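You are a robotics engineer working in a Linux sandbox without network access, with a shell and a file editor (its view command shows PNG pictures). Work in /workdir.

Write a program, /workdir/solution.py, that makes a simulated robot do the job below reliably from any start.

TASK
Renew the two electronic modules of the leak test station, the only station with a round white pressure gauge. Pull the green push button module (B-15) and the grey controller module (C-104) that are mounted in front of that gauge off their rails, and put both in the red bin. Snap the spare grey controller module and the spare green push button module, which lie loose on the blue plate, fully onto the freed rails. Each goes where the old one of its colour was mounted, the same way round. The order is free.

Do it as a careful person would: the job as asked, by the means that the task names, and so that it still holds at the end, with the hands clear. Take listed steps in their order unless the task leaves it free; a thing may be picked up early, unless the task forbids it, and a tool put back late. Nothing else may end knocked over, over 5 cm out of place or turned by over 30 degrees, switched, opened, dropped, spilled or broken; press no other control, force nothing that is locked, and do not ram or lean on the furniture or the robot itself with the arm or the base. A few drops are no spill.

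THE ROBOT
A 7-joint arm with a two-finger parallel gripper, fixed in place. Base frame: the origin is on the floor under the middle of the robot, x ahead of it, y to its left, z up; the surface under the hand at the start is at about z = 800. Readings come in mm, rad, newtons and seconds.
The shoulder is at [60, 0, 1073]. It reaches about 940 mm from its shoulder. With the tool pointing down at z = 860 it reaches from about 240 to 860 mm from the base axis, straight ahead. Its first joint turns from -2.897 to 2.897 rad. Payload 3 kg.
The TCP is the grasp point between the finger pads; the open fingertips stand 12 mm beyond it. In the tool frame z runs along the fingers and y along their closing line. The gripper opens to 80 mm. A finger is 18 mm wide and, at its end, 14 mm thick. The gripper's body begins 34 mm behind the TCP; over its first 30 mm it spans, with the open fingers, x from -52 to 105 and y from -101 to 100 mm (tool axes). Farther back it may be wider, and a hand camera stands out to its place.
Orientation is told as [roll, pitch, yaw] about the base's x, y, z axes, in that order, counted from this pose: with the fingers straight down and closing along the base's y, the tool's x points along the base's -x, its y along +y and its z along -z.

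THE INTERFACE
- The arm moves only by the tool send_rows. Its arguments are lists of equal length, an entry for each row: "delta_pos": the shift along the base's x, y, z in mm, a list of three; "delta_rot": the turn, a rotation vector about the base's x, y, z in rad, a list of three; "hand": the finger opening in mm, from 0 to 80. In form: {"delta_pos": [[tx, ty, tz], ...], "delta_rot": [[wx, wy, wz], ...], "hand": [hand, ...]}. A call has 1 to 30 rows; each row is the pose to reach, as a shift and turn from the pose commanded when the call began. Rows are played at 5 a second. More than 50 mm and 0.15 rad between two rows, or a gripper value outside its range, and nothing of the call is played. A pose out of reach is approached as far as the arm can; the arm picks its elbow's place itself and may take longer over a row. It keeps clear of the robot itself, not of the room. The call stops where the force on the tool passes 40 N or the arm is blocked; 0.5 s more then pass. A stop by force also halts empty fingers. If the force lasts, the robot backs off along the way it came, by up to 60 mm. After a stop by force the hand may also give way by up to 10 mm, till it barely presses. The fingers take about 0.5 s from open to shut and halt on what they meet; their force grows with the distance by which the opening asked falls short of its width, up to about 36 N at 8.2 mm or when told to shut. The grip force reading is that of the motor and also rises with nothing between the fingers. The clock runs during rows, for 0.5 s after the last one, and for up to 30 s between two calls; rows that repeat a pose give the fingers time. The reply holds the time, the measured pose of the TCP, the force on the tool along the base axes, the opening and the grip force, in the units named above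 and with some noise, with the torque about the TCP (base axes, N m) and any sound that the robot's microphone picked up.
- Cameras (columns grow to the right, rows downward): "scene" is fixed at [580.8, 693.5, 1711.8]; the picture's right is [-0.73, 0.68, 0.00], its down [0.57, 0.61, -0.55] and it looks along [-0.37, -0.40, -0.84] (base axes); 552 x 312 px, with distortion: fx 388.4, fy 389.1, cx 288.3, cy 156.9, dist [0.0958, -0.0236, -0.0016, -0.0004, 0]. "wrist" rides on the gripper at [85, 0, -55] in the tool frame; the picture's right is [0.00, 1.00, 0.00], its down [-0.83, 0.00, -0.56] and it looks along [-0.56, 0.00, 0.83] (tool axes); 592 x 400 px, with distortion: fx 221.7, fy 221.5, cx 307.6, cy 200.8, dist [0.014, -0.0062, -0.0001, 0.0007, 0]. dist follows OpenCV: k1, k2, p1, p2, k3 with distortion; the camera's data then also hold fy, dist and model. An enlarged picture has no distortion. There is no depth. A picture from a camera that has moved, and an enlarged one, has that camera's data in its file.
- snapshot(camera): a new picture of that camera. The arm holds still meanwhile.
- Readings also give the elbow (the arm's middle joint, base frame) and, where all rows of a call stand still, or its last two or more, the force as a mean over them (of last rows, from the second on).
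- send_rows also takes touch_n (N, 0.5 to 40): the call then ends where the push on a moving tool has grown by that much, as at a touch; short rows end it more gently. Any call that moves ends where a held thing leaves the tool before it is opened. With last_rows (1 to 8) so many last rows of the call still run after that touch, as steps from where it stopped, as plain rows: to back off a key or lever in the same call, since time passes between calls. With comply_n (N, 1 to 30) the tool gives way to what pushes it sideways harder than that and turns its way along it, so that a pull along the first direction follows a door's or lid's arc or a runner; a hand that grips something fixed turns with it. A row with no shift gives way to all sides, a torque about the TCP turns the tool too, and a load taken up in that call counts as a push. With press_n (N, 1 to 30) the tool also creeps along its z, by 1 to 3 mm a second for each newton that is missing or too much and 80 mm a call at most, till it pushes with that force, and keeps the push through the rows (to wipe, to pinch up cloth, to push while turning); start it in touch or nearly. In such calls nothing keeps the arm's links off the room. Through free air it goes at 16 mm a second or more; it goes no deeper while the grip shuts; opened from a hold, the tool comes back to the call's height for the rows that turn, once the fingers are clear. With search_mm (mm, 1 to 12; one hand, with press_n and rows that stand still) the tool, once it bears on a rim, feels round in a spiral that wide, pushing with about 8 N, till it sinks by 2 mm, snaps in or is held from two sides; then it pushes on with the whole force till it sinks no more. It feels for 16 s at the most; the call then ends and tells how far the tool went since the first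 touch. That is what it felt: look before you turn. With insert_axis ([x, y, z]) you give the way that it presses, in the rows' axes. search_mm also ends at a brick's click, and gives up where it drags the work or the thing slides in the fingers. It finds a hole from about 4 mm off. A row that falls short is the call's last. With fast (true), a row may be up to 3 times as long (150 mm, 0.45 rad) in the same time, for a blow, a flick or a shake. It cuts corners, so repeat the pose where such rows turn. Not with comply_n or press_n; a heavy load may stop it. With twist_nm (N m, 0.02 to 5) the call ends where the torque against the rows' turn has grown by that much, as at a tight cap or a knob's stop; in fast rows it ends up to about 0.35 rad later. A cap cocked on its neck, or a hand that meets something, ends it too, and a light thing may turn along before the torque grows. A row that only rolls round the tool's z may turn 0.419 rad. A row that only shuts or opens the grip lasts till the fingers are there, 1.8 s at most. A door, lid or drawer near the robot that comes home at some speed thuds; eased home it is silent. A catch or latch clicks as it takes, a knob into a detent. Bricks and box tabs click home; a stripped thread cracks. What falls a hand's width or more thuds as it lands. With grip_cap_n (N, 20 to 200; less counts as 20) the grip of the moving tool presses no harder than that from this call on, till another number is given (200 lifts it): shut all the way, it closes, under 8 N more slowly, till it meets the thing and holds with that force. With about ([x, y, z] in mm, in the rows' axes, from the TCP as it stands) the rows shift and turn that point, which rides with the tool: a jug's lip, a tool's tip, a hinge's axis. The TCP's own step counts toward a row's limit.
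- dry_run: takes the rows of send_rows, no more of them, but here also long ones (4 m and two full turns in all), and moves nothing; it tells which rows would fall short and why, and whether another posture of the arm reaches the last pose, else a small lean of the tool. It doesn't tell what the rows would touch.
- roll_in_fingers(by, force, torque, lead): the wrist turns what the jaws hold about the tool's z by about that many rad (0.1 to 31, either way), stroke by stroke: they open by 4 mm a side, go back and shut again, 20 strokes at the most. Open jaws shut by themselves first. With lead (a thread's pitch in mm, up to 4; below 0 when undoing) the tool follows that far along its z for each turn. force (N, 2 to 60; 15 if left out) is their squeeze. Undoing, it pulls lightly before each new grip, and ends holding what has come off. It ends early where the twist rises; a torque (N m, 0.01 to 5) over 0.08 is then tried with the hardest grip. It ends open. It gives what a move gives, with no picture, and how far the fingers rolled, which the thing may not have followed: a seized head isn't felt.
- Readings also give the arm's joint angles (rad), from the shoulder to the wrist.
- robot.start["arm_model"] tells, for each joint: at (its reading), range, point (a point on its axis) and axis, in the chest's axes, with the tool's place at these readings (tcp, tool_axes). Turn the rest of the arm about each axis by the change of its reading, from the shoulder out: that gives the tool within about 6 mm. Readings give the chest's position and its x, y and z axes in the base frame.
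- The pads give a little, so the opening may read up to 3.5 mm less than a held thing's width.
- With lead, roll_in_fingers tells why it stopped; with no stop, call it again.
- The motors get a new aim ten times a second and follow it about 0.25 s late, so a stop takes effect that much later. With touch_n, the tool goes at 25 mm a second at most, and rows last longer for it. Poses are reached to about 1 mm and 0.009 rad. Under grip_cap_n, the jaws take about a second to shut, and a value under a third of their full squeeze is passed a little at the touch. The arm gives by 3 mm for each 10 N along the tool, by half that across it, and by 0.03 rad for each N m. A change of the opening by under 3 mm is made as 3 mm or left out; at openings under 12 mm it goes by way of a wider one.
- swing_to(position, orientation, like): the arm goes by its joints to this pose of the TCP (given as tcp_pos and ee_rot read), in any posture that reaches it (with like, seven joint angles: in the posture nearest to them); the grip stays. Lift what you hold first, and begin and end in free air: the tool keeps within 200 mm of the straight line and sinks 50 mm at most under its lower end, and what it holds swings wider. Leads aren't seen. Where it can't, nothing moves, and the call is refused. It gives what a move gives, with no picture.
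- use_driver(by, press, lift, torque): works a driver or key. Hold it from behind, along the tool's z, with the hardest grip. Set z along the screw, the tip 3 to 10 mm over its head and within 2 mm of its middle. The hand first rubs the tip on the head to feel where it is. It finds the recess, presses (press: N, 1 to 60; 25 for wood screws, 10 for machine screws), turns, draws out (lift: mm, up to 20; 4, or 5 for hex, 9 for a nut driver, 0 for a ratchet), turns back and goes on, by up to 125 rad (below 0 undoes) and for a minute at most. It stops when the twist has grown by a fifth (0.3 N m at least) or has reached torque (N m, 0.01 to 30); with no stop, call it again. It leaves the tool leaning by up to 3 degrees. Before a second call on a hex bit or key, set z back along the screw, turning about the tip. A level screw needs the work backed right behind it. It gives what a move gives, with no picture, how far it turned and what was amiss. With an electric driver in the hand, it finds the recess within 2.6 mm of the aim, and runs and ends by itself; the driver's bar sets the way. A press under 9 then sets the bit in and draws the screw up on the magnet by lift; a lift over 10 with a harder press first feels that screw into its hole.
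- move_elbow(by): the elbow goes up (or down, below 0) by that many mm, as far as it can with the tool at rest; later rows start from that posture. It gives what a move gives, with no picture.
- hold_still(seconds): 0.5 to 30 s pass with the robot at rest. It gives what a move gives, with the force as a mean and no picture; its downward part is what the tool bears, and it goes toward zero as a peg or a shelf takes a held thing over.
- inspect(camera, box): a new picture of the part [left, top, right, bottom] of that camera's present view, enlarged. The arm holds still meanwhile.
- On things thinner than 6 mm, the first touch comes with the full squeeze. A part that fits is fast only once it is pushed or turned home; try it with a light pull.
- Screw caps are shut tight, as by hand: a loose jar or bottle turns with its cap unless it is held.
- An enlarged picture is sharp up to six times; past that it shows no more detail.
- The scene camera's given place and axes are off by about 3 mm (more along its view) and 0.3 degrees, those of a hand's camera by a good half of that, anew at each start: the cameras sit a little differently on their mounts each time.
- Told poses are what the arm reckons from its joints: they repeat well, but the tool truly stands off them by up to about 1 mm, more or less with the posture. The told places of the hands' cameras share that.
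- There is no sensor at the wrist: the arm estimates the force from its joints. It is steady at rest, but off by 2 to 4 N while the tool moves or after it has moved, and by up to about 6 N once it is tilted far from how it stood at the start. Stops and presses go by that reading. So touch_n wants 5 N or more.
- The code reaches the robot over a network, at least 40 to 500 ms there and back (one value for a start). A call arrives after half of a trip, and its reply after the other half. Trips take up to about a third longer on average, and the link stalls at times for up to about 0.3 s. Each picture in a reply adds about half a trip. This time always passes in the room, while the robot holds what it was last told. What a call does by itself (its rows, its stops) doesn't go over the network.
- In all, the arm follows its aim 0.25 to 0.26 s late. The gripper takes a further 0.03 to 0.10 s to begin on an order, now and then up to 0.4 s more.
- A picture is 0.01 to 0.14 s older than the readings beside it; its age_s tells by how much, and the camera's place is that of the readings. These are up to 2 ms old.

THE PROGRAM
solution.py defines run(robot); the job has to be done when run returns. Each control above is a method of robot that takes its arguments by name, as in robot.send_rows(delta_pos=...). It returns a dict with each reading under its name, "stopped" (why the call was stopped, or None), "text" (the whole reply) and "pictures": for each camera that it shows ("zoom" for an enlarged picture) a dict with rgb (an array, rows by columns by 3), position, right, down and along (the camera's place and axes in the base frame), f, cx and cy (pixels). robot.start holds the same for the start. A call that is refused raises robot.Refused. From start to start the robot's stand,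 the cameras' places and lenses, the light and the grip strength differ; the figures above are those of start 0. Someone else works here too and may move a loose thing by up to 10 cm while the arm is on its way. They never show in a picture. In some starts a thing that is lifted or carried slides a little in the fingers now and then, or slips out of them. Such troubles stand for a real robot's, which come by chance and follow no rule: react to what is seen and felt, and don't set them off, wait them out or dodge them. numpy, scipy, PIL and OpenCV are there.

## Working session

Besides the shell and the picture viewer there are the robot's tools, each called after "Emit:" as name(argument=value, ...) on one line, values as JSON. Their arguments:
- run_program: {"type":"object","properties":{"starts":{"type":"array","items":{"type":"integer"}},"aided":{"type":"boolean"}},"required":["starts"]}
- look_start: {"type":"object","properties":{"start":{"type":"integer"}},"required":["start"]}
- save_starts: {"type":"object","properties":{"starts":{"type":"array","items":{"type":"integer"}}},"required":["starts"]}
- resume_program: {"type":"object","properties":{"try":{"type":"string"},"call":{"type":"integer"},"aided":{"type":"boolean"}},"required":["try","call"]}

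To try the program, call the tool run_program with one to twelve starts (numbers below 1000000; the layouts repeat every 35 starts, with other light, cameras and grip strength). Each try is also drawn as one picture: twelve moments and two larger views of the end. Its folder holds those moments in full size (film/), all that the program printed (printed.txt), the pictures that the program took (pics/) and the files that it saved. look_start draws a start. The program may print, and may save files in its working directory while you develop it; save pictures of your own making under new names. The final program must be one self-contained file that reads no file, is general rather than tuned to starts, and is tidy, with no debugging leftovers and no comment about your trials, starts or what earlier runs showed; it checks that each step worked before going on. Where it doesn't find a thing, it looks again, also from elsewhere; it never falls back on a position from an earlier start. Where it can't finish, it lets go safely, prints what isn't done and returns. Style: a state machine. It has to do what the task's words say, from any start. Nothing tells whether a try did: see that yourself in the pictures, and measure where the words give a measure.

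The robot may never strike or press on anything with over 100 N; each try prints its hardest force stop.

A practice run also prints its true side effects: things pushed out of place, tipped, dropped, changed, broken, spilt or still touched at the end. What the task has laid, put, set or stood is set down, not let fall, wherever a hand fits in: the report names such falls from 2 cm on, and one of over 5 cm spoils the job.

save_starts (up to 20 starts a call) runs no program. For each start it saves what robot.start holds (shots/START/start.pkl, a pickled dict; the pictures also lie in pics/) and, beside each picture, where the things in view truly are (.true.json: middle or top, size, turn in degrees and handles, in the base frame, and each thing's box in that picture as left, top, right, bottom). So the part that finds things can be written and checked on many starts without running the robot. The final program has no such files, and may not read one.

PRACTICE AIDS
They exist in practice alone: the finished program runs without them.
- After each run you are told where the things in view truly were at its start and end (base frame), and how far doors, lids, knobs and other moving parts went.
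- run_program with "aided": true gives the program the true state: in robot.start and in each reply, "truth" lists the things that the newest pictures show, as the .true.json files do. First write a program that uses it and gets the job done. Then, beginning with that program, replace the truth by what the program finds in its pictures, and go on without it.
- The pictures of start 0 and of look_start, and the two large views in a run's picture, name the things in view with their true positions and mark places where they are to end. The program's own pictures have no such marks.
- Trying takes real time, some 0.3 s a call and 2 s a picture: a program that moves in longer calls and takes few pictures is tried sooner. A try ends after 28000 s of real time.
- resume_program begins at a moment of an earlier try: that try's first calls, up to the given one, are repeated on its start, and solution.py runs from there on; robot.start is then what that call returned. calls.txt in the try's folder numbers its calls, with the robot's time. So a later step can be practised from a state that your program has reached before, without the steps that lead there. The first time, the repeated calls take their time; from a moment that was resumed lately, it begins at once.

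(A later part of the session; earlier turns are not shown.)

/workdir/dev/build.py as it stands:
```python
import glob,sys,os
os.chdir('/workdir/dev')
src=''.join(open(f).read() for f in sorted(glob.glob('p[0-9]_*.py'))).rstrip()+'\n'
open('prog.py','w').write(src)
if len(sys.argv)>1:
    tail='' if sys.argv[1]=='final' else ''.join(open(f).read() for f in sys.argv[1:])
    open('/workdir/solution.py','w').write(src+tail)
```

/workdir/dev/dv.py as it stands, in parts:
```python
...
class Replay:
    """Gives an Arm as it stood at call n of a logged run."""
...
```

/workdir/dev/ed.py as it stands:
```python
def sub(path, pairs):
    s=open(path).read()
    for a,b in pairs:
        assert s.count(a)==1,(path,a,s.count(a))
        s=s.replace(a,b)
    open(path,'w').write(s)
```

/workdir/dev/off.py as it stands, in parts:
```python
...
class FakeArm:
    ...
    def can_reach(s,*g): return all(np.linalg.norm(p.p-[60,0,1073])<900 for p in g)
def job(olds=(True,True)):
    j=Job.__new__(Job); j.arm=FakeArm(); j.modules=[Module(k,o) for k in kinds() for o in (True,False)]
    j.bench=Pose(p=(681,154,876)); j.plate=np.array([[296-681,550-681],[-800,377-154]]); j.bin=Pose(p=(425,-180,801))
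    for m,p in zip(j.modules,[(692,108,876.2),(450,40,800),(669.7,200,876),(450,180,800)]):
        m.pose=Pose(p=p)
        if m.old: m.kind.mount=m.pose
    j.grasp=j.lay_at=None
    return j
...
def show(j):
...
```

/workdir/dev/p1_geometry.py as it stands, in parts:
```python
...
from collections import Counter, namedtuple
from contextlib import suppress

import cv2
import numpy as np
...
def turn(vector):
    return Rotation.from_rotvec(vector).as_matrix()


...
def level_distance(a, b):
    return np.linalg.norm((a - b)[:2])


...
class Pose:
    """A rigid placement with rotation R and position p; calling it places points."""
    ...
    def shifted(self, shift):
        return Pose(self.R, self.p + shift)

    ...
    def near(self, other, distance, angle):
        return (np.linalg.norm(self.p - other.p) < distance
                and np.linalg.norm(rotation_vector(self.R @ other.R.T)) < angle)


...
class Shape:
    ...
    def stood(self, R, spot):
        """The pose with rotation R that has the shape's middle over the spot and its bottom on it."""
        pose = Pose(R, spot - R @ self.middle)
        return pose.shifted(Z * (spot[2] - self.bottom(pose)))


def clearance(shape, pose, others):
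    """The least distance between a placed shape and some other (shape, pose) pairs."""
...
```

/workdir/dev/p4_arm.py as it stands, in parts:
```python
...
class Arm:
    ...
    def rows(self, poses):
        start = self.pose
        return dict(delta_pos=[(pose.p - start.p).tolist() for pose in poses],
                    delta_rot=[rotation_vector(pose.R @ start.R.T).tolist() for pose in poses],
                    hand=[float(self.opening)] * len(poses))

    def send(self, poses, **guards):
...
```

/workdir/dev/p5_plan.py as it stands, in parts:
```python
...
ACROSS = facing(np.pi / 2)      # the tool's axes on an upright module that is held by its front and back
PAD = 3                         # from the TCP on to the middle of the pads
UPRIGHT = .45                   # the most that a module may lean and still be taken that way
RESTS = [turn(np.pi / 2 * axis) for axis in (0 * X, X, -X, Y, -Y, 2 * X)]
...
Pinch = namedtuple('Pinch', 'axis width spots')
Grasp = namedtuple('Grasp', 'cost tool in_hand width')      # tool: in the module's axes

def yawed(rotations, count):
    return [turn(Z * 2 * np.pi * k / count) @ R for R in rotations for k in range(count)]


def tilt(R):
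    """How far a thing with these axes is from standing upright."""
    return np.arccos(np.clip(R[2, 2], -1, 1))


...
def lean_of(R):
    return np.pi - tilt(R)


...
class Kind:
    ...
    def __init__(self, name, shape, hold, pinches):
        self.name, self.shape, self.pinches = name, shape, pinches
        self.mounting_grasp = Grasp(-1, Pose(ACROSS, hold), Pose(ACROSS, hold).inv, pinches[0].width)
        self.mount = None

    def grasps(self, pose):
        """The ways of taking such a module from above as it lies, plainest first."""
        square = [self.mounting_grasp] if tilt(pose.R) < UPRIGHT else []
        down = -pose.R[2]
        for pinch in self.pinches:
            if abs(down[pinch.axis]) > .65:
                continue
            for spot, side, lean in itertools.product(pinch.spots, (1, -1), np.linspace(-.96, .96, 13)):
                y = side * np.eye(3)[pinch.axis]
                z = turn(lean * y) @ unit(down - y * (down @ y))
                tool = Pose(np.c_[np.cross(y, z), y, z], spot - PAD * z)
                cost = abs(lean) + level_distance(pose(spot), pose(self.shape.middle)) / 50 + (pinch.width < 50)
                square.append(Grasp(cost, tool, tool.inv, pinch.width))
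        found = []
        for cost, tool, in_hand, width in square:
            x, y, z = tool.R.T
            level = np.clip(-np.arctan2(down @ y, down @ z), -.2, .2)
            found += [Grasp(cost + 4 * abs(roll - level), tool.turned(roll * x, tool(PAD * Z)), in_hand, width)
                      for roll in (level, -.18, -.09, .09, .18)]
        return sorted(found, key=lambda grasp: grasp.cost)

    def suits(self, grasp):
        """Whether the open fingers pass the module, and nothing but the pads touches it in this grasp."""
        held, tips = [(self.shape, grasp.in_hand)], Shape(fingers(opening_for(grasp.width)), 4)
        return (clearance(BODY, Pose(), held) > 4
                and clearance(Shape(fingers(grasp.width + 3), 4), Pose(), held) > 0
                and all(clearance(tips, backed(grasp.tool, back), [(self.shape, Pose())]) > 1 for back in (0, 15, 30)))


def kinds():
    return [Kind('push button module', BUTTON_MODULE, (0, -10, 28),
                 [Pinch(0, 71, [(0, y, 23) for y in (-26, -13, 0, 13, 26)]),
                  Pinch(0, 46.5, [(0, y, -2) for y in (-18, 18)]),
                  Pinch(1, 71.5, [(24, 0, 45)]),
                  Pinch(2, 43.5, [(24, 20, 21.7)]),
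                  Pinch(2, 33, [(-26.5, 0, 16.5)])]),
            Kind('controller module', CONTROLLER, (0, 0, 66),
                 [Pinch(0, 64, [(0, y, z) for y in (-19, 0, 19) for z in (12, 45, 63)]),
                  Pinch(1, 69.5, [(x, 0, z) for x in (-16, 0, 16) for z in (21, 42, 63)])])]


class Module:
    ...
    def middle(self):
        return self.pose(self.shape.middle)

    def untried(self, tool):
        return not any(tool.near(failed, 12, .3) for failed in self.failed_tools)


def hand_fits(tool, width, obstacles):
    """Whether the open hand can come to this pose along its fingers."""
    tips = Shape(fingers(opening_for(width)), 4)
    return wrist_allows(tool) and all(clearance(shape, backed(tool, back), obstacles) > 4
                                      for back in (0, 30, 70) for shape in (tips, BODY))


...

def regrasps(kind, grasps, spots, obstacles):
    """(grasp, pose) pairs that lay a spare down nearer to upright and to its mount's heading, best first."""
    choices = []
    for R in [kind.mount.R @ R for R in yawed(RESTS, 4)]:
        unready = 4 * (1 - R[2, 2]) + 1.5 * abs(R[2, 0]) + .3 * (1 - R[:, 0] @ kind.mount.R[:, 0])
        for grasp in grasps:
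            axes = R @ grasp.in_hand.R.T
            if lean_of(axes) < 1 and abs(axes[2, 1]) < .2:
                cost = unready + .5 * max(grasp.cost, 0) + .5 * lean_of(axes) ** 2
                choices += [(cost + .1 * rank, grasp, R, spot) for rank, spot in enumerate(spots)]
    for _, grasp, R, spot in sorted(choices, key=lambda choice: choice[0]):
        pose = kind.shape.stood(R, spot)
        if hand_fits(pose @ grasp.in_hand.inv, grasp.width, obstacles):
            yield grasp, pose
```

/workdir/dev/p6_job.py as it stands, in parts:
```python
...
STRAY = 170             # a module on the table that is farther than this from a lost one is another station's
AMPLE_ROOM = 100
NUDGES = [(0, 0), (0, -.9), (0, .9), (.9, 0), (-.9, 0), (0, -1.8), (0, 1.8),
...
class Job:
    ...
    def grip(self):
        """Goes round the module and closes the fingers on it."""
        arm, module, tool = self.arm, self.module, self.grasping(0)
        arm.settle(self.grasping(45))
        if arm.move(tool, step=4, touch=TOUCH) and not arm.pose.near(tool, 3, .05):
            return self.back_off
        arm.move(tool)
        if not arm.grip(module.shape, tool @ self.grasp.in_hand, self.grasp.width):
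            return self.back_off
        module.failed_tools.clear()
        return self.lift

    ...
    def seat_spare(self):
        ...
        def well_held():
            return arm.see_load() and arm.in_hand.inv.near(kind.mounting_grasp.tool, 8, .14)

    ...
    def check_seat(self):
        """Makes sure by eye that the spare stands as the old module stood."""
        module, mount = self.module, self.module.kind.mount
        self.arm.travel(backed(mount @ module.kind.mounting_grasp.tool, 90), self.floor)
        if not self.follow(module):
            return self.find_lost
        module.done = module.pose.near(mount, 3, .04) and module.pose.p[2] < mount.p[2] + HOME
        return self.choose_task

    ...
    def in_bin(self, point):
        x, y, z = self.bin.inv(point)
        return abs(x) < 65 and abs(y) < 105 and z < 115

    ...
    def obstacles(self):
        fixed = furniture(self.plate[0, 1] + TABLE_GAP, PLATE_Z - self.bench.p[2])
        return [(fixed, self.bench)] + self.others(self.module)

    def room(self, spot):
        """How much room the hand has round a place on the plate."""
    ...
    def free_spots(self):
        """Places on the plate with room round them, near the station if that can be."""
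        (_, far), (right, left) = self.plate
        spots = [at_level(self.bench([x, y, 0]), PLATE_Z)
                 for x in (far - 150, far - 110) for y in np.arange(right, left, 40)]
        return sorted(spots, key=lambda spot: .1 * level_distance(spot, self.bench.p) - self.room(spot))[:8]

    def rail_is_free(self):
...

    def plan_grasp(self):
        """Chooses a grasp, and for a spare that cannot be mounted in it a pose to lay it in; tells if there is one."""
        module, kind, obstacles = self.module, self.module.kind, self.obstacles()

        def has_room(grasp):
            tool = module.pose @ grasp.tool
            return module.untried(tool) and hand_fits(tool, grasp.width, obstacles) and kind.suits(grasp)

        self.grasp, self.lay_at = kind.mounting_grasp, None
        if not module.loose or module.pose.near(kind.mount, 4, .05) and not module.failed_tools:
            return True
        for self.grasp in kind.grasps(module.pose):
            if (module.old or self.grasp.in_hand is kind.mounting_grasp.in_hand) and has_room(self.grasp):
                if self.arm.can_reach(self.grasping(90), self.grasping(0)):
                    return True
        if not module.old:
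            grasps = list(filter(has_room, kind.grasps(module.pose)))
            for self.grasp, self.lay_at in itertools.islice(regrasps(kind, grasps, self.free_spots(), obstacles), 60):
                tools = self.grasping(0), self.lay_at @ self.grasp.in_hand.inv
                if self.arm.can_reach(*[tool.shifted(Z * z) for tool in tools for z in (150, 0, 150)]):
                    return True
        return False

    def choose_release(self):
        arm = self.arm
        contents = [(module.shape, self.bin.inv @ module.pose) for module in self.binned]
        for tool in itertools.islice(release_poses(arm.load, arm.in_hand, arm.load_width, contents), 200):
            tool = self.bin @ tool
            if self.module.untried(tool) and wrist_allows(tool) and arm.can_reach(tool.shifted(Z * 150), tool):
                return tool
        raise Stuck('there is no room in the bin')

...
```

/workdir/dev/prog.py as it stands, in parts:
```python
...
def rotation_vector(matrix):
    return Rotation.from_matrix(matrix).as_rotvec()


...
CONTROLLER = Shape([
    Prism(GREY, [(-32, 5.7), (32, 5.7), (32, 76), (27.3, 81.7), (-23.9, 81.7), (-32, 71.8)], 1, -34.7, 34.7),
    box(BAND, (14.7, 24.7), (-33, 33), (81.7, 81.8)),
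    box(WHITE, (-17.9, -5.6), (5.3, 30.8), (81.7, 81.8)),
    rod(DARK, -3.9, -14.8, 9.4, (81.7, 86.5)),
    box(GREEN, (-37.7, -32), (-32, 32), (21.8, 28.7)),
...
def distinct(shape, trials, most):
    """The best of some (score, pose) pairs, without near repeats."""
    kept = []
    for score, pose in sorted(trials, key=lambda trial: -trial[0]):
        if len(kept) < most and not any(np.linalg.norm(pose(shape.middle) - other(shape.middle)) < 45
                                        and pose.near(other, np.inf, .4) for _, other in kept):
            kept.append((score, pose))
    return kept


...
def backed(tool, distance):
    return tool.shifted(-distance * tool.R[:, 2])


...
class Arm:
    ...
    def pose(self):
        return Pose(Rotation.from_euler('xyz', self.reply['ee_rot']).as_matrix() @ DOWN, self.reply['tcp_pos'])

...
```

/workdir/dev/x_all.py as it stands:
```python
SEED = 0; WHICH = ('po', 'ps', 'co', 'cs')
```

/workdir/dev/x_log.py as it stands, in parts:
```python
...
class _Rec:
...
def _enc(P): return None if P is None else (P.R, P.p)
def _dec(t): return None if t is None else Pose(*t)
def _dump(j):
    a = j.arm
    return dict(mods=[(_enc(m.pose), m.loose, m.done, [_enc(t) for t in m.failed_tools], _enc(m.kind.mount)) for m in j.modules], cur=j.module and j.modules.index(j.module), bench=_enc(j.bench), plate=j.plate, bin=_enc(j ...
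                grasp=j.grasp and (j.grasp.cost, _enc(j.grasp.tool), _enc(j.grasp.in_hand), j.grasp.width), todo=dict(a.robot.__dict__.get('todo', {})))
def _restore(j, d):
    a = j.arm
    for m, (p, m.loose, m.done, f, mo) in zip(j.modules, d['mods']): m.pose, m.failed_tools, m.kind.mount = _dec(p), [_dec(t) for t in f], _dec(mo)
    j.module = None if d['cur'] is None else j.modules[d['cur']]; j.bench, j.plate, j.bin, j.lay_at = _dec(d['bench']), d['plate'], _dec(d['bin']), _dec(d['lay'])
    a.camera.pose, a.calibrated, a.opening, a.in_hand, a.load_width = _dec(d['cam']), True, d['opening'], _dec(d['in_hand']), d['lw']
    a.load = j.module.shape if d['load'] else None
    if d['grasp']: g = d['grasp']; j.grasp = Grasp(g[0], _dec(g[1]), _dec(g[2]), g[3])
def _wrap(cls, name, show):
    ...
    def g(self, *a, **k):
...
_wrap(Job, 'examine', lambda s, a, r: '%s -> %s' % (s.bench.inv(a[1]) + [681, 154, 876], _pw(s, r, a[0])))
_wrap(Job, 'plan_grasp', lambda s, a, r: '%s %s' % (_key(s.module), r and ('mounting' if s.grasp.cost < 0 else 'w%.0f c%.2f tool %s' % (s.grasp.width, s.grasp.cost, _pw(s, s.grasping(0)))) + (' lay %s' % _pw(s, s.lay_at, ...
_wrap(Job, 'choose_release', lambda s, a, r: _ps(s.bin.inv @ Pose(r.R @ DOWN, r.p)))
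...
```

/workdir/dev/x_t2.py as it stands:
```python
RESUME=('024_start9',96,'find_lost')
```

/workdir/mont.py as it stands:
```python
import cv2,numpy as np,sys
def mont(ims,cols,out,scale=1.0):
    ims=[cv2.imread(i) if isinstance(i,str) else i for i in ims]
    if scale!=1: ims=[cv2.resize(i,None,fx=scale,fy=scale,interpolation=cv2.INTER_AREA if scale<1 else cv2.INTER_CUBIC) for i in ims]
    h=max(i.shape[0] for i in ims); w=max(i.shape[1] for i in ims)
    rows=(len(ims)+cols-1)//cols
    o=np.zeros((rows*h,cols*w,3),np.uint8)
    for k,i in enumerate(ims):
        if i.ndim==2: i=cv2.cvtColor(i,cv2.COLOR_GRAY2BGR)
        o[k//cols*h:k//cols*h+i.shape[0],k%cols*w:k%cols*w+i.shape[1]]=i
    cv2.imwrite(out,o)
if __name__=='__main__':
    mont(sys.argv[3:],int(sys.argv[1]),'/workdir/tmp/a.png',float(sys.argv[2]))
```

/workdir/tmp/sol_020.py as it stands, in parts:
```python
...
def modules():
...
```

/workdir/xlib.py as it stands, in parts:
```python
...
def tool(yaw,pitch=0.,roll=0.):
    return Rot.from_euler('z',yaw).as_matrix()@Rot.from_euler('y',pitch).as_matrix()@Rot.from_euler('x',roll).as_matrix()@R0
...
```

```bash
cd /workdir/dev && grep -v "see_load\|^    #" ../runs/027_start9/trace.txt | cut -c1-200 | head -60
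```

```text
#96 0 find_lost ps
  #101 confirm [ 424.7 -179.7  864.9] up[ 0  0 10] x[10  0  0] q0.60 0s
  #102 confirm [447.2 181.5 843.9] up[ 0  0 10] x[10  0  0] q0.85 0s
  #108 examine [389.9  46.5 816.9] -> [388.6  46.7 822.9] up[  0   0 -10] x[-8  6  0] 19s
#108 254.6 choose_task ps
  #109 plan_grasp ps w71 c0.16 tool [388.9  47.1 827.5] up[  2   0 -10] x[-6 -8  2] lay [438.2  40.3 825.3] up[  0   0 -10] x[10  0  0] 8s
#109 254.6 approach ps
  #111 confirm [388.6  46.6 824. ] up[  0   0 -10] x[-8  6  0] q0.74 0s
  #113 confirm [388.9  46.8 824.2] up[  0   0 -10] x[-8  6  0] q0.78 0s
#113 286.4 grip ps
#117 293.6 lift ps
#119 296.2 lay_spare ps
#130 316.9 choose_task ps
  #131 plan_grasp ps w71 c0.00 tool [437.9  40.4 829.7] up[  0   0 -10] x[ 0 10  0] lay [438.2  40.3 825.3] up[  0   0 -10] x[10  0  0] 11s
#131 316.9 approach ps
  #133 confirm [437.6  39.5 824.1] up[  0   0 -10] x[10  0  0] q0.78 0s
  #135 confirm [438.1  39.4 824.2] up[  0   0 -10] x[10  0  0] q0.74 0s
#135 333.2 grip ps
#141 342.5 lift ps
#143 345.1 lay_spare ps
#153 360.3 choose_task ps
  #154 plan_grasp ps w71 c0.00 tool [438.3  40.  829.7] up[  0   0 -10] x[ 0 10  0] lay [438.2  40.3 825.3] up[  0   0 -10] x[10  0  0] 10s
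#154 360.3 approach ps
  #156 confirm [437.6  39.7 824. ] up[  0   0 -10] x[10  0  0] q0.78 0s
  #158 confirm [438.1  39.4 824.2] up[  0   0 -10] x[10  0  0] q0.76 0s
#158 376.0 grip ps
#164 385.2 lift ps
#166 387.9 lay_spare ps
#176 403.2 choose_task ps
  #177 plan_grasp ps w71 c0.00 tool [437.8  40.1 829.5] up[  0   0 -10] x[ 0 10  0] lay [438.2  40.3 825.3] up[  0   0 -10] x[10  0  0] 10s
#177 403.2 approach ps
  #179 confirm [437.3  39.5 824.1] up[  0   0 -10] x[10  0  0] q0.78 0s
  #181 confirm [437.3  39.4 824.3] up[  0   0 -10] x[10  0  0] q0.76 0s
#181 418.9 grip ps
#187 428.1 lift ps
#189 430.7 lay_spare ps
#199 446.0 choose_task ps
  #200 plan_grasp ps w71 c0.00 tool [438.2  40.1 829.5] up[  0   0 -10] x[ 0 10  0] lay [438.2  40.3 825.3] up[  0   0 -10] x[10  0  0] 11s
#200 446.0 approach ps
  #202 confirm [437.5  39.8 824.3] up[  0   0 -10] x[10  0  0] q0.77 0s
  #204 confirm [437.8  39.5 824.3] up[  0   0 -10] x[10  0  0] q0.76 0s
#204 462.2 grip ps
#210 471.4 lift ps
#212 474.1 lay_spare ps
#222 489.3 choose_task ps
  #223 plan_grasp ps w71 c0.00 tool [438.   40.8 829.6] up[  0   0 -10] x[ 0 10  0] lay [438.2  40.3 825.3] up[  0   0 -10] x[10  0  0] 10s
#223 489.3 approach ps
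  #225 confirm [437.1  40.2 824.3] up[  0   0 -10] x[10  0  0] q0.78 0s
  #227 confirm [437.6  40.  824.1] up[  0   0 -10] x[10  0  0] q0.75 0s
#227 505.0 grip ps
#233 514.2 lift ps
#235 516.8 lay_spare ps
#245 532.5 choose_task ps
  #246 plan_grasp ps w71 c0.00 tool [438.1  40.2 829.7] up[  0   0 -10] x[ 0 10  0] lay [438.2  40.3 825.3] up[  0   0 -10] x[10  0  0] 11s
#246 532.5 approach ps
  #248 confirm [437.5  39.4 824.1] up[  0   0 -10] x[10  0  0] q0.78 0s
  #250 confirm [437.6  38.9 824.3] up[  0   0 -10] x[10  0  0] q0.75 0s
#250 548.5 grip ps
#256 557.7 lift ps
#258 560.4 lay_spare ps
```

```bash
cd /workdir/dev && python3 - <<'E'
from ed import sub
s=open('p5_plan.py').read()
i=s.index('def regrasps(')
s=s[:i]+'''def grasp_plan(module, spots, obstacles, can_reach):
    """How to take a loose module, as (grasp, pose to lay it in or None); None if there is no way.

    A spare that the hand cannot take as for mounting is laid down at the spots and taken anew, as seldom as can be.
    """
    kind = module.kind
    stops = [[kind.shape.stood(kind.mount.R @ R, spot) for spot in spots] for R in yawed(RESTS, 4)]
    grasps, suits = cache(kind.grasps), cache(kind.suits)

    @cache
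    def has_room(pose, tool, width):
        return module.untried(pose @ tool) and hand_fits(pose @ tool, width, obstacles)

    @cache
    def in_reach(pose, tool):
        return can_reach(backed(pose @ tool, 90), pose @ tool)

    def steps(pose, layings):
        if not layings:
            return [(grasp, None) for grasp in grasps(pose)
                    if module.old or grasp.in_hand is kind.mounting_grasp.in_hand]
        choices = []
        for grasp, poses in itertools.product(grasps(pose), stops):
            R = poses[0].R
            axes = R @ grasp.square.R
            if axes[2, 2] < -.54 and abs(axes[2, 1]) < .2 and tilt(R) < (layings - .5) * np.pi / 2:
                cost = grasp.cost + lean_of(axes) ** 2 + 3 * abs(R[2, 0]) - .6 * R[:, 0] @ kind.mount.R[:, 0]
                choices += [(cost + .2 * rank, grasp, stop) for rank, stop in enumerate(poses)]
        return [choice[1:] for choice in sorted(choices, key=lambda choice: choice[0])]

    @cache
    def plan(pose, layings):
        for grasp, stop in steps(pose, layings):
            ends = [(pose, grasp.tool)] + ([(stop, grasp.square)] if stop else [])
            if (all(has_room(*end, grasp.width) for end in ends) and suits(grasp)
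                    and (not stop or plan(stop, layings - 1)) and all(in_reach(*end) for end in ends)):
                return grasp, stop
        return None

    return next(filter(None, (plan(module.pose, layings) for layings in range(1 if module.old else 4))), None)
'''
open('p5_plan.py','w').write(s)
sub('p5_plan.py',[
("Grasp = namedtuple('Grasp', 'cost tool in_hand width')      # tool: in the module's axes",
 "Grasp = namedtuple('Grasp', 'cost tool square width')   # tool poses in the module's axes, before and after closing"),
("        self.mounting_grasp = Grasp(-1, Pose(ACROSS, hold), Pose(ACROSS, hold).inv, pinches[0].width)\n",
 "        self.hold = Pose(ACROSS, hold)      # the tool's pose on the module for mounting\n"),
("        square = [self.mounting_grasp] if tilt(pose.R) < UPRIGHT else []","        squares = [(-1, self.hold, self.pinches[0].width)] if tilt(pose.R) < UPRIGHT else []"),
("                square.append(Grasp(cost, tool, tool.inv, pinch.width))","                squares.append((cost, tool, pinch.width))"),
("        for cost, tool, in_hand, width in square:","        for cost, tool, width in squares:"),
("tool(PAD * Z)), in_hand, width)","tool(PAD * Z)), tool, width)"),
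("[(self.shape, grasp.in_hand)], Shape","[(self.shape, grasp.square.inv)], Shape"),
('''            return [(grasp, None) for grasp in grasps(pose)
                    if module.old or grasp.in_hand is kind.mounting_grasp.in_hand]
''','''            return [(grasp, None) for grasp in grasps(pose) if module.old or grasp.square is kind.hold]
'''),
])
sub('p1_geometry.py',[("from contextlib import suppress\n","from contextlib import suppress\nfrom functools import cache\n")])
s=open('p6_job.py').read()
i=s.index('    def plan_grasp('); j=s.index('    def choose_release(')
s=s[:i]+'''    def plan_grasp(self):
        """Chooses a grasp, and for a spare that cannot be mounted in it a pose to lay it in; tells if there is one."""
        module, kind = self.module, self.module.kind
        if not module.loose or module.pose.near(kind.mount, 4, .05) and not module.failed_tools:
            plan = Grasp(0, kind.hold, kind.hold, kind.pinches[0].width), None
        else:
            plan = grasp_plan(module, self.free_spots(), self.obstacles(), self.arm.can_reach)
        if plan:
            self.grasp, self.lay_at = plan
        return bool(plan)

'''+s[j:]
open('p6_job.py','w').write(s)
sub('p6_job.py',[
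("tool @ self.grasp.in_hand, self.grasp.width","tool @ self.grasp.square.inv, self.grasp.width"),
("near(kind.mounting_grasp.tool, 8, .14)","near(kind.hold, 8, .14)"),
("module.kind.mounting_grasp.tool","module.kind.hold"),
("AMPLE_ROOM = 100","AMPLE_ROOM = 120"),
('''        return sorted(spots, key=lambda spot: .1 * level_distance(spot, self.bench.p) - self.room(spot))[:8]
''','''        kept = []
        for spot in sorted(spots, key=lambda spot: .1 * level_distance(spot, self.bench.p) - self.room(spot)):
            if all(level_distance(spot, other) > 70 for other in kept):
                kept.append(spot)
        return kept[:5]
'''),
])
sub('x_log.py',[("_enc(j.grasp.in_hand)","_enc(j.grasp.square)"),("j.grasp = Grasp(g[0], _dec(g[1]), _dec(g[2]), g[3])","j.grasp = Grasp(g[0], _dec(g[1]), _dec(g[2]), g[3])"),("'mounting' if s.grasp.cost < 0","'mounting' if s.grasp.square is s.module.kind.hold")])
E
grep -n "mounting_grasp\|in_hand" p5_plan.py p6_job.py | cut -c1-140
cat > t22.py <<'E'
from off import *
rng=np.random.default_rng(int(sys.argv[1]))
for it in range(int(sys.argv[2])):
    j=job(); k=rng.choice([1,3]); m=j.modules[k]; j.module=m; m.loose=True
    for i,o in enumerate(j.modules):
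        if i<k: o.done=True; o.pose=o.kind.mount if not o.old else Pose(p=(425,-140-80*(o.shape is CONTROLLER),805))
    for o in j.modules[k+1:]: o.done=True
    while True:
        R=turn(Z*rng.normal(0,.7))@RESTS[rng.choice(6,p=[.1,.15,.15,.15,.15,.3])]
        m.pose=m.shape.stood(R,np.array([rng.uniform(380,545),rng.uniform(-30,200),800.]))
        if clearance(m.shape,m.pose.shifted(Z*3),j.obstacles())>0 and not j.in_bin(m.middle): break
    print(m.name[:9],m.middle.round(0),R[2].round(0),R[:,0].round(1),np.round(j.free_spots())[:,:2].astype(int).tolist())
    for n in range(5):
        if not show(j) or not j.lay_at: break
        m.pose=j.lay_at
    sys.stdout.flush()
E
(timeout 500 python3 t22.py 1 6 > a.txt 2>&1 & sleep 2; timeout 500 python3 t22.py 2 6 > b.txt 2>&1; wait; cat a.txt b.txt)
```

```text
p5_plan.py:108:def release_poses(shape, in_hand, width, contents):
p5_plan.py:119:        tipped = tilt(R @ in_hand.R @ nearest_rest(R @ in_hand.R).T)
p5_plan.py:121:                     R @ in_hand.R, np.array([x, y, BIN_FLOOR + lift]))
p5_plan.py:125:        tool = pose @ in_hand.inv
p6_job.py:167:            in_hand, bin_was = arm.in_hand, self.bin
p6_job.py:169:            above = release.shifted(Z * (self.floor - module.shape.bottom(release @ in_hand)))
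p6_job.py:173:            if arm.in_hand.near(in_hand, 2.5, .05) and self.bin.near(bin_was, 12, .1):
p6_job.py:201:            return kind.mount.shifted(kind.mount.R @ [*nudge, height]) @ arm.in_hand.inv
p6_job.py:204:            return arm.see_load() and arm.in_hand.inv.near(kind.hold, 8, .14)
p6_job.py:238:            tool = self.lay_at @ arm.in_hand.inv
p6_job.py:247:        arm.travel(self.lay_at.shifted(Z * 30) @ arm.in_hand.inv, self.floor + 20)
p6_job.py:249:        if not self.set_down(self.lay_at @ arm.in_hand.inv):
p6_job.py:508:        for tool in itertools.islice(release_poses(arm.load, arm.in_hand, arm.load_width, contents), 200):
spare pus [537.  42. 843.] [0. 1. 0.] [0.8 0.5 0. ] [[440, 34], [440, 314], [440, -446], [440, -366], [400, 114]]
  STUCK the spare push button module lies where the hand cannot take it 10s
spare con [448.  96. 843.] [ 0.  0. -1.] [1.  0.3 0. ] [[440, 154], [440, 74], [440, 234], [440, 314], [440, -446]]
  take spare controller module w 69.5 c0.70 [449.  97. 868.] z[ 0.57  0.18 -0.8 ] y[-0.31  0.95 -0.  ] lay up[-1.  0.  0.] at [440. 154. 835.] 17s
  take spare controller module w 69.5 c1.76 [462. 153. 850.] z[-0.59  0.18 -0.79] y[0.11 0.98 0.14] lay up[0. 0. 1.] at [440. 154. 843.] 2s
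  take spare controller module w 64 c-1.00 [443. 154. 866.] z[ 0.  0. -1.] y[-1.  0.  0.]  0s
spare pus [402.  63. 836.] [-1.  0.  0.] [ 0. -0. -1.] [[440, 34], [440, 314], [440, -446], [440, -366], [400, 114]]
  STUCK the spare push button module lies where the hand cannot take it 110s
spare pus [504.  34. 843.] [ 0. -1.  0.] [ 0.9 -0.5  0. ] [[440, 34], [440, 314], [440, -446], [440, -366], [400, 114]]
  take spare push button module w 71 c0.03 [503.  33. 872.] z[ 0.  0. -1.] y[-0.85  0.52  0.  ] lay up[ 0. -1.  0.] at [440. 314. 843.] 5s
  take spare push button module w 71 c0.99 [440. 315. 871.] z[ 0.   -0.82 -0.57] y[-1.  0.  0.] lay up[0. 0. 1.] at [ 440. -446.  825.] 1s
  take spare push button module w 71 c-1.00 [ 440. -456.  828.] z[ 0.  0. -1.] y[-1.  0.  0.]  0s
spare pus [500.  94. 825.] [ 0.  0. -1.] [0.8 0.6 0. ] [[440, 34], [440, 314], [440, -446], [440, -366], [400, 114]]
  take spare push button module w 71 c1.14 [507.  85. 829.] z[ 0.24 -0.   -0.97] y[-0.73 -0.66 -0.18] lay up[ 0.  0. -1.] at [440. 314. 825.] 19s
  take spare push button module w 71 c1.48 [440. 342. 828.] z[ 0.   -0.82 -0.57] y[-1.  0.  0.] lay up[ 0. -1.  0.] at [400. 114. 843.] 9s
  take spare push button module w 71 c1.39 [399. 114. 871.] z[ 0.18 -0.59 -0.79] y[0.98 0.11 0.14] lay up[0. 0. 1.] at [ 440. -446.  825.] 1s
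  take spare push button module w 71 c-1.00 [ 440. -456.  828.] z[ 0.  0. -1.] y[-1.  0.  0.]  0s
spare pus [540.  89. 843.] [0. 1. 0.] [ 1.  -0.3  0. ] [[440, 34], [440, 314], [440, -446], [440, -366], [400, 114]]
  STUCK the spare push button module lies where the hand cannot take it 7s
spare con [395. 108. 843.] [ 0.  0. -1.] [ 0.9 -0.4  0. ] [[440, 154], [440, 74], [440, 234], [440, 314], [440, -446]]
  take spare controller module w 69.5 c0.70 [400. 106. 868.] z[-0.56  0.21 -0.8 ] y[-0.36 -0.93  0.  ] lay up[1. 0. 0.] at [440. 154. 835.] 13s
  take spare controller module w 69.5 c1.03 [440. 132. 856.] z[ 0.   0.6 -0.8] y[-1.  0.  0.] lay up[0. 0. 1.] at [440. 154. 843.] 3s
  take spare controller module w 64 c-1.00 [440. 157. 866.] z[ 0.  0. -1.] y[-0. -1.  0.]  0s
spare pus [389.  33. 843.] [0. 1. 0.] [0.7 0.7 0. ] [[440, 34], [440, 314], [440, -446], [440, -366], [400, 114]]
  take spare push button module w 71 c0.03 [388.  34. 859.] z[ 0.  0. -1.] y[0.7  0.72 0.  ] lay up[0. 1. 0.] at [ 440. -446.  843.] 9s
  take spare push button module w 71 c0.99 [ 440. -447.  871.] z[ 0.    0.82 -0.57] y[1. 0. 0.] lay up[0. 0. 1.] at [440. 314. 825.] 3s
  take spare push button module w 71 c-0.28 [450. 315. 828.] z[-0.   -0.18 -0.98] y[-0.   -0.98  0.18]  0s
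spare pus [540. 127. 836.] [1. 0. 0.] [0. 0. 1.] [[440, 34], [440, 314], [440, -446], [440, -366], [400, 114]]
  take spare push button module w 71.5 c0.41 [520. 121. 863.] z[ 0.  0. -1.] y[-0.31  0.95  0.  ] lay up[1. 0. 0.] at [440. 314. 836.] 4s
  take spare push button module w 71.5 c1.37 [417. 314. 862.] z[ 0.82  0.   -0.57] y[0. 1. 0.] lay up[0. 0. 1.] at [440. 314. 825.] 1s
  take spare push button module w 71 c-0.28 [450. 315. 828.] z[-0.   -0.18 -0.98] y[-0.   -0.98  0.18]  0s
spare con [437.  88. 835.] [0. 1. 0.] [1.  0.1 0. ] [[440, 154], [440, 74], [440, 234], [440, 314], [440, -446]]
  take spare controller module w 64 c1.04 [442.  66. 856.] z[-0.05  0.59 -0.8 ] y[1.   0.09 0.  ] lay up[0. 0. 1.] at [440.  74. 843.] 1s
  take spare controller module w 64 c-1.00 [443.  74. 866.] z[ 0.  0. -1.] y[-1.  0.  0.]  0s
spare con [532.  78. 835.] [ 0. -1.  0.] [1.  0.3 0. ] [[440, 154], [440, 74], [440, 234], [440, 314], [440, -446]]
  STUCK the spare controller module lies where the hand cannot take it 5s
spare con [397.  16. 835.] [0. 1. 0.] [ 0.4 -0.9  0. ] [[440, 154], [440, 74], [440, 234], [440, 314], [440, -446]]
  take spare controller module w 64 c0.07 [397.  13. 857.] z[ 0.  0. -1.] y[-0.41  0.91  0.  ] lay up[0. 1. 0.] at [440. 154. 835.] 2s
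  take spare controller module w 64 c1.04 [443. 132. 856.] z[ 0.   0.6 -0.8] y[-1.  0.  0.] lay up[0. 0. 1.] at [440. 154. 843.] 1s
  take spare controller module w 64 c-1.00 [443. 154. 866.] z[ 0.  0. -1.] y[-1.  0.  0.]  0s
```

```bash
cd /workdir/dev && cat > t23.py <<'E'
from off import *
j=job(); m=j.modules[1]; j.module=m; kind=m.kind
j.modules[0].pose=Pose(p=(425,-140,805)); 
obs=j.obstacles()
for ri,R in enumerate(RESTS):
  for spot in ([440,314,800],[440,34,800]):
    for yaw in (0,np.pi/2):
      P=m.shape.stood(turn(Z*yaw)@R,np.array(spot,float))
      ok=[g for g in kind.grasps(P)[:] if g.tool.near(g.square,.1,.01) and hand_fits(P@g.tool,g.width,obs) and kind.suits(g)]
      d={}
      for g in ok:
        T=P@g.tool; y=T.R[:,1]; lean=np.arctan2(T.R[2,0],-T.R[2,2])
        d.setdefault(g.width,set()).add(round(float(lean),2))
      print(R[2].round(0),spot[1],round(yaw,1),{k:(min(v),max(v)) for k,v in d.items()})
E
python3 t23.py
```

```text
[0. 0. 1.] 314 0 {71: (0.0, 0.96)}
[0. 0. 1.] 314 1.6 {71.5: (-0.16, 0.48), 71: (-0.64, 0.96)}
[0. 0. 1.] 34 0 {71: (-0.16, 0.48), 71.5: (-0.32, 0.32)}
[0. 0. 1.] 34 1.6 {71.5: (-0.32, 0.48)}
[0. 1. 0.] 314 0 {71: (-0.32, 0.96), 43.5: (-0.32, 0.48)}
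[0. 1. 0.] 314 1.6 {71: (-0.96, 0.96), 43.5: (-0.32, 0.96)}
[0. 1. 0.] 34 0 {71: (-0.48, 0.8), 43.5: (-0.32, 0.32)}
[0. 1. 0.] 34 1.6 {71: (-0.64, 0.64), 43.5: (-0.32, 0.64)}
[ 0. -1.  0.] 314 0 {71: (-0.32, 0.96)}
[ 0. -1.  0.] 314 1.6 {71: (-0.96, 0.96), 43.5: (0.96, 0.96)}
[ 0. -1.  0.] 34 0 {71: (-0.48, 0.8)}
[ 0. -1.  0.] 34 1.6 {71: (-0.64, 0.64)}
[-1.  0.  0.] 314 0 {33: (-0.16, 0.32)}
[-1.  0.  0.] 314 1.6 {33: (-0.32, 0.32)}
[-1.  0.  0.] 34 0 {33: (-0.32, 0.32)}
[-1.  0.  0.] 34 1.6 {33: (-0.32, 0.32)}
[1. 0. 0.] 314 0 {71.5: (-0.96, 0.96), 43.5: (-0.32, 0.96)}
[1. 0. 0.] 314 1.6 {71.5: (-0.16, 0.0), 43.5: (-0.96, 0.96)}
[1. 0. 0.] 34 0 {71.5: (-0.32, 0.32), 43.5: (-0.32, 0.64)}
[1. 0. 0.] 34 1.6 {71.5: (-0.32, 0.32), 43.5: (-0.48, 0.48)}
[ 0.  0. -1.] 314 0 {71: (0.0, 0.96), 46.5: (0.0, 0.0)}
[ 0.  0. -1.] 314 1.6 {71: (-0.64, 0.96), 46.5: (0.0, 0.0)}
[ 0.  0. -1.] 34 0 {71: (-0.32, 0.48), 46.5: (0.0, 0.0)}
[ 0.  0. -1.] 34 1.6 {46.5: (0.0, 0.0)}
```

```bash
cd /workdir/dev && python3 - <<'E'
from dv import *
r=Replay('024_start4')
for n in (185,186,187,188,196,197,219,220,230,252,253):
    nm,kw,rep=r.log[n]
    if nm=='dry_run':
        print(n,len(kw['delta_pos']),np.round(kw['delta_pos'][-1]),np.round(kw['delta_rot'][-1],2),{k:v for k,v in rep.items() if k not in('pictures','text','truth')})
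    else: print(n,nm,rep['tcp_pos'],rep['ee_rot'],rep['joint angles'])
E
```

```text
185 send_rows [569.0, -20.7, 825.6] [-0.004, -0.005, -0.785] [-0.079, 0.337, 0.035, 2.363, -0.04, 0.442, 0.778]
186 send_rows [568.6, -19.9, 875.4] [-0.004, -0.005, -0.785] [-0.08, 0.213, 0.04, 2.37, -0.026, 0.557, 0.768]
187 29 [  8.  -8. -47.] [-0.   -0.01 -3.14] {'stopped': None, 'would fall short': 'row 27, 28, 29 (row 27: joint 7 at its end (1 is at the shoulder); short by 0.0 mm and 0.942 rad; another posture of the arm reaches the last pose)'}
188 29 [  8.  -8. -47.] [ 0.1   0.09 -3.13] {'stopped': None, 'would fall short': 'row 27, 28, 29 (row 27: joint 7 at its end (1 is at the shoulder); short by 1.0 mm and 0.908 rad; another posture of the arm reaches the last pose)'}
196 21 [  8.  -8. 103.] [ 0.   -0.01 -3.14] {'stopped': None, 'would fall short': 'row 14, 15, 16, 17, 18, 19, 20, 21 (row 14: joint 2, 7 at its end (1 is at the shoulder); short by 1.0 mm and 0.977 rad; another posture of the arm reaches the last pose)'}
197 15 [  1.  -1. 101.] [ 0.01 -0.    0.  ] {'stopped': None, 'every row is in reach': ''}
219 send_rows [568.8, -21.4, 876.3] [0.007, -0.003, -0.778] [-0.063, 0.209, 0.021, 2.374, -0.002, 0.552, 0.737]
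220 29 [  9.  -7. -48.] [ 0.01  0.   -3.14] {'stopped': None, 'would fall short': 'row 27, 28, 29 (row 27: joint 7 at its end (1 is at the shoulder); short by 0.0 mm and 0.942 rad; another posture of the arm reaches the last pose)'}
230 15 [  1.   1. 100.] [-0.    0.01 -0.  ] {'stopped': None, 'every row is in reach': ''}
252 send_rows [569.4, -21.5, 875.5] [-0.002, 0.009, -0.773] [-0.052, 0.216, 0.009, 2.361, 0.005, 0.571, 0.724]
253 29 [  7.  -7. -47.] [ 0.01 -0.01  3.14] {'stopped': None, 'every row is in reach': ''}
```

```bash
cd /workdir/dev && python3 - <<'E'
from ed import sub
sub('p4_arm.py',[
('''        start = self.pose
        return dict(delta_pos=[(pose.p - start.p).tolist() for pose in poses],
                    delta_rot=[rotation_vector(pose.R @ start.R.T).tolist() for pose in poses],
                    hand=[float(self.opening)] * len(poses))
''','''        """The arguments of a call through these poses, with turns that may grow past half a circle."""
        start, turns = self.pose, [np.zeros(3)]
        for pose in poses:
            short = rotation_vector(pose.R @ start.R.T)
            long = short * (1 - 2 * np.pi / max(np.linalg.norm(short), 1e-9))
            turns.append(short if np.linalg.norm(short - turns[-1]) < np.pi else long)
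        return dict(delta_pos=[(pose.p - start.p).tolist() for pose in poses],
                    delta_rot=np.array(turns[1:]).tolist(), hand=[float(self.opening)] * len(poses))
''')])
sub('p5_plan.py',[("Pinch(2, 33, [(-26.5, 0, 16.5)])","Pinch(2, 33, [(-26.5, 0, 16.5), (-27.5, 36, 16.5), (-27.5, -38, 16.5)])")])
E
python3 t23.py | grep -v "^\[0. 0. 1.\]\|^\[ 0.  0. -1"; (timeout 550 python3 t22.py 1 8 > a.txt 2>&1 & sleep 2; timeout 550 python3 t22.py 3 10 > b.txt 2>&1; wait; cat a.txt b.txt | sed 's/\[\[.*//; s/ z\[.*lay/ lay/; s/take spare//; s/push button module//; s/controller module//' | grep -v "c-1.00\|c-0\.")
```

```text
[0. 1. 0.] 314 0 {71: (-0.32, 0.96), 43.5: (-0.32, 0.48), 33: (-0.96, 0.96)}
[0. 1. 0.] 314 1.6 {71: (-0.96, 0.96), 43.5: (-0.32, 0.96), 33: (-0.32, 0.64)}
[0. 1. 0.] 34 0 {71: (-0.48, 0.8), 33: (-0.96, 0.96), 43.5: (-0.32, 0.32)}
[0. 1. 0.] 34 1.6 {71: (-0.64, 0.64), 43.5: (-0.32, 0.64), 33: (-0.64, 0.64)}
[ 0. -1.  0.] 314 0 {71: (-0.32, 0.96), 33: (-0.96, 0.96)}
[ 0. -1.  0.] 314 1.6 {71: (-0.96, 0.96), 33: (-0.16, 0.64), 43.5: (0.96, 0.96)}
[ 0. -1.  0.] 34 0 {71: (-0.48, 0.8), 33: (-0.64, 0.64)}
[ 0. -1.  0.] 34 1.6 {71: (-0.64, 0.64), 33: (-0.64, 0.64)}
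[-1.  0.  0.] 314 0 {33: (-0.32, 0.96)}
[-1.  0.  0.] 314 1.6 {33: (-0.96, 0.96)}
[-1.  0.  0.] 34 0 {33: (-0.48, 0.48)}
[-1.  0.  0.] 34 1.6 {33: (-0.64, 0.48)}
[1. 0. 0.] 314 0 {71.5: (-0.96, 0.96), 43.5: (-0.32, 0.96)}
[1. 0. 0.] 314 1.6 {71.5: (-0.16, 0.0), 43.5: (-0.96, 0.96)}
[1. 0. 0.] 34 0 {71.5: (-0.32, 0.32), 43.5: (-0.32, 0.64)}
[1. 0. 0.] 34 1.6 {71.5: (-0.32, 0.32), 43.5: (-0.48, 0.48)}
spare pus [537.  42. 843.] [0. 1. 0.] [0.8 0.5 0. ] 
    w 33 c1.57 [509.  34. 882.] lay up[0. 1. 0.] at [ 440. -446.  843.] 10s
    w 71 c0.99 [ 440. -447.  871.] lay up[0. 0. 1.] at [440. 314. 825.] 3s
spare con [448.  96. 843.] [ 0.  0. -1.] [1.  0.3 0. ] 
    w 69.5 c0.70 [449.  97. 868.] lay up[-1.  0.  0.] at [440. 154. 835.] 18s
    w 69.5 c1.76 [462. 153. 850.] lay up[0. 0. 1.] at [440. 154. 843.] 2s
spare pus [402.  63. 836.] [-1.  0.  0.] [ 0. -0. -1.] 
    w 33 c1.16 [395.  65. 866.] lay up[-1.  0.  0.] at [440.  34. 836.] 60s
    w 33 c2.74 [400.  42. 865.] lay up[ 0. -1.  0.] at [440. 314. 843.] 2s
    w 71 c0.99 [440. 315. 871.] lay up[0. 0. 1.] at [ 440. -446.  825.] 1s
spare pus [504.  34. 843.] [ 0. -1.  0.] [ 0.9 -0.5  0. ] 
    w 71 c0.03 [503.  33. 872.] lay up[ 0. -1.  0.] at [440. 314. 843.] 6s
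    w 71 c0.99 [440. 315. 871.] lay up[0. 0. 1.] at [ 440. -446.  825.] 1s
spare pus [500.  94. 825.] [ 0.  0. -1.] [0.8 0.6 0. ] 
    w 71 c1.14 [507.  85. 829.] lay up[ 0.  0. -1.] at [440. 314. 825.] 20s
    w 71 c1.48 [440. 342. 828.] lay up[ 0. -1.  0.] at [400. 114. 843.] 9s
    w 71 c1.39 [399. 114. 871.] lay up[0. 0. 1.] at [ 440. -446.  825.] 1s
spare pus [540.  89. 843.] [0. 1. 0.] [ 1.  -0.3  0. ] 
    w 33 c1.57 [516. 104. 882.] lay up[0. 1. 0.] at [ 440. -446.  843.] 10s
    w 71 c0.99 [ 440. -447.  871.] lay up[0. 0. 1.] at [440. 314. 825.] 4s
spare pus [456. -16. 836.] [-1.  0.  0.] [ 0.  0. -1.] 
    w 33 c2.70 [431.  15. 865.] lay up[0. 1. 0.] at [ 440. -446.  843.] 10s
    w 71 c0.99 [ 440. -447.  871.] lay up[0. 0. 1.] at [440. 314. 825.] 3s
spare pus [478.  30. 825.] [ 0.  0. -1.] [1.  0.1 0. ] 
    w 71 c0.68 [477.  31. 829.] lay up[ 0.  0. -1.] at [440. 314. 825.] 21s
    w 71 c1.48 [440. 342. 828.] lay up[ 0. -1.  0.] at [400. 114. 843.] 9s
    w 71 c1.39 [399. 114. 871.] lay up[0. 0. 1.] at [ 440. -446.  825.] 1s
spare con [476.  -8. 843.] [ 0.  0. -1.] [-0.2 -1.   0. ] 
    w 69.5 c0.70 [476.  -9. 868.] lay up[-1.  0.  0.] at [440. 154. 835.] 6s
    w 69.5 c1.76 [462. 153. 850.] lay up[0. 0. 1.] at [440. 154. 843.] 2s
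spare pus [465.  69. 843.] [ 0. -1.  0.] [-0.7  0.7  0. ] 
    w 71 c1.03 [465.  69. 871.] lay up[0. 0. 1.] at [ 440. -446.  825.] 1s
spare con [427. 119. 843.] [ 0.  0. -1.] [ 0.7 -0.7  0. ] 
    w 69.5 c0.70 [430. 116. 868.] lay up[1. 0. 0.] at [440. 154. 835.] 10s
    w 69.5 c1.03 [440. 132. 856.] lay up[0. 0. 1.] at [440. 154. 843.] 2s
spare con [380. 194. 835.] [ 0. -1.  0.] [0.8 0.6 0. ] 
    w 64 c1.36 [369. 213. 855.] lay up[0. 0. 1.] at [440. 154. 843.] 1s
spare con [477.  78. 843.] [ 0.  0. -1.] [ 0.9 -0.3  0. ] 
    w 69.5 c0.70 [478.  78. 868.] lay up[-1.  0.  0.] at [440. 154. 835.] 7s
    w 69.5 c1.76 [462. 153. 850.] lay up[0. 0. 1.] at [440. 154. 843.] 2s
spare pus [497.  56. 825.] [0. 0. 1.] [ 1.  -0.2  0. ] 
    w 71.5 c0.64 [520.  52. 848.] lay up[0. 0. 1.] at [440.  34. 825.] 1s
spare pus [499.  20. 825.] [ 0.  0. -1.] [0.9 0.5 0. ] 
    w 71 c0.88 [498.  20. 829.] lay up[ 0.  0. -1.] at [ 440. -446.  825.] 18s
    w 71 c1.48 [ 440. -474.  828.] lay up[0. 1. 0.] at [440. 314. 843.] 9s
    w 71 c1.03 [440. 314. 871.] lay up[0. 0. 1.] at [440. 314. 825.] 2s
spare pus [459.   4. 843.] [ 0. -1.  0.] [0.9 0.5 0. ] 
    w 71 c0.99 [459.   4. 871.] lay up[0. 0. 1.] at [ 440. -446.  825.] 1s
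spare pus [412.  11. 836.] [1. 0. 0.] [0. 0. 1.] 
    w 43.5 c2.04 [412.  33. 863.] lay up[0. 1. 0.] at [440. 314. 843.] 3s
    w 71 c1.03 [440. 314. 871.] lay up[0. 0. 1.] at [440. 314. 825.] 2s
spare con [474. 182. 843.] [ 0.  0. -1.] [ 0.4 -0.9  0. ] 
    w 69.5 c0.70 [475. 178. 868.] lay up[1. 0. 0.] at [440. 154. 835.] 19s
    w 69.5 c1.03 [440. 132. 856.] lay up[0. 0. 1.] at [440. 154. 843.] 3s
```

```bash
cd /workdir/dev && python3 - <<'E'
from ed import sub
sub('p5_plan.py',[
("def hand_fits(tool, width, obstacles):","def hand_fits(tool, width, obstacles, margin=4):"),
("clearance(shape, backed(tool, back), obstacles) > 4\n","clearance(shape, backed(tool, back), obstacles) > margin\n"),
("hand_fits(pose @ tool, width, obstacles)\n","hand_fits(pose @ tool, width, obstacles, 4 if pose is module.pose else 6)\n"),
])
E
python3 build.py x_log.py x_drop.py x_all.py x_t2.py
```

```text
(no output)
```

Emit:
resume_program(try="024_start9", call=96, aided=true)

```text
start 9: the program ran to its end; ended at 477 s after 135 calls; force stops 0; side effects: none; picture: runs/028_start9/film.png
truly, at the start (base frame, mm): push button module middle [342.0, 636.0, 901.0], turned -45.0 degrees; reject bin middle [357.0, 244.0, 862.0], turned -135.0 degrees; controller module middle [259.0, 684.0, 917.0], turned -45.0 degrees; spare run switch middle [128.0, 503.0, 887.0], turned to 0.0 degrees (shut 0.0, open 70.0); controller module middle [118.0, 514.0, 841.0], turned -45.0 degrees; spare start button middle [196.0, 427.0, 843.0], slid to -0.0 (shut 0.0, open 3.0); leak test run switch middle [269.0, 673.0, 963.0], turned to 70.0 degrees (shut 0.0, open 70.0); leak test data plug middle [198.0, 690.0, 917.0], turned -45.0 degrees; spare stop button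 middle [213.0, 411.0, 843.0], slid to -0.0 (shut 0.0, open 3.0); leak test data cable middle [180.0, 653.0, 847.0]; push button module middle [219.0, 417.0, 825.0], turned -45.0 degrees; leak test start button middle [319.0, 646.0, 920.0], slid to -0.0 (shut 0.0, open 3.0); leak test stop button middle [336.0, 630.0, 920.0], slid to -0.0 (shut 0.0, open 3.0)
truly, at the end (base frame, mm): leak test button rail middle [344.0, 639.0, 878.0], turned -45.0 degrees; push button module middle [314.0, 283.0, 840.0], turned -135.0 degrees; reject bin middle [357.0, 244.0, 862.0], turned -135.0 degrees; controller module middle [259.0, 684.0, 917.0], turned -45.0 degrees; spare run switch middle [126.0, 505.0, 887.0], turned to 0.0 degrees (shut 0.0, open 70.0); spare stop button middle [195.0, 411.0, 843.0], slid to -0.0 (shut 0.0, open 3.0); spare start button middle [179.0, 427.0, 843.0], slid to -0.0 (shut 0.0, open 3.0); leak test run switch middle [269.0, 673.0, 963.0], turned to 70.0 degrees (shut 0.0, open 70.0); push button module middle [201.0, 416.0, 825.0], turned -45.0 degrees; controller module middle [116.0, 516.0, 841.0], turned -44.0 degrees; leak test stop button middle [327.0, 270.0, 849.0], slid to -0.0 (shut 0.0, open 3.0); gauging data plug middle [443.0, 502.0, 917.0], turned -45.0 degrees; leak test data plug middle [198.0, 690.0, 917.0], turned -45.0 degrees; gauging data cable middle [383.0, 460.0, 855.0]
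truly, parts that move: spare run switch turns from 0 (shut) to 70 (open) degrees: 0 at the start, 0 to 0 on the way, 0 at the end; spare start button slides from 0 (shut) to 3 (open) mm: -0 at the start, -0 to -0 on the way, -0 at the end; leak test run switch turns from 0 (shut) to 70 (open) degrees: 70 at the start, 70 to 70 on the way, 70 at the end; spare stop button slides from 0 (shut) to 3 (open) mm: -0 at the start, -0 to -0 on the way, -0 at the end; leak test start button slides from 0 (shut) to 3 (open) mm: -0 at the start, -0 to -0 on the way, -0 at the end; leak test stop button slides from 0 (shut) to 3 (open) mm: -0 at the start, -0 to -0 on the way, -0 at the end; gauging run switch turns from 0 (shut) to 70 (open) degrees: 70 at the start, 70 to 70 on the way, 70 at the end; gauging start button slides from 0 (shut) to 3 (open) mm: -0 at the start, -0 to -0 on the way, -0 at the end
seat_spare: the hand fell short of its goal
seat_spare: the hand fell short of its goal
seat_spare: the hand fell short of its goal
seat_spare: the hand fell short of its goal
seat_spare: the hand fell short of its goal
seat_spare: the hand fell short of its goal
seat_spare: the hand fell short of its goal
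seat_spare: the hand fell short of its goal
seat_spare: the hand fell short of its goal
seat_spare: the hand fell short of its goal
seat_spare: the hand fell short of its goal
seat_spare: the hand fell short of its goal
Giving up: seat_spare keeps failing.
Not done: the spare push button module is not on its rail.
Not done: the old controller module is not in the bin.
Not done: the spare controller module is not on its rail.
```

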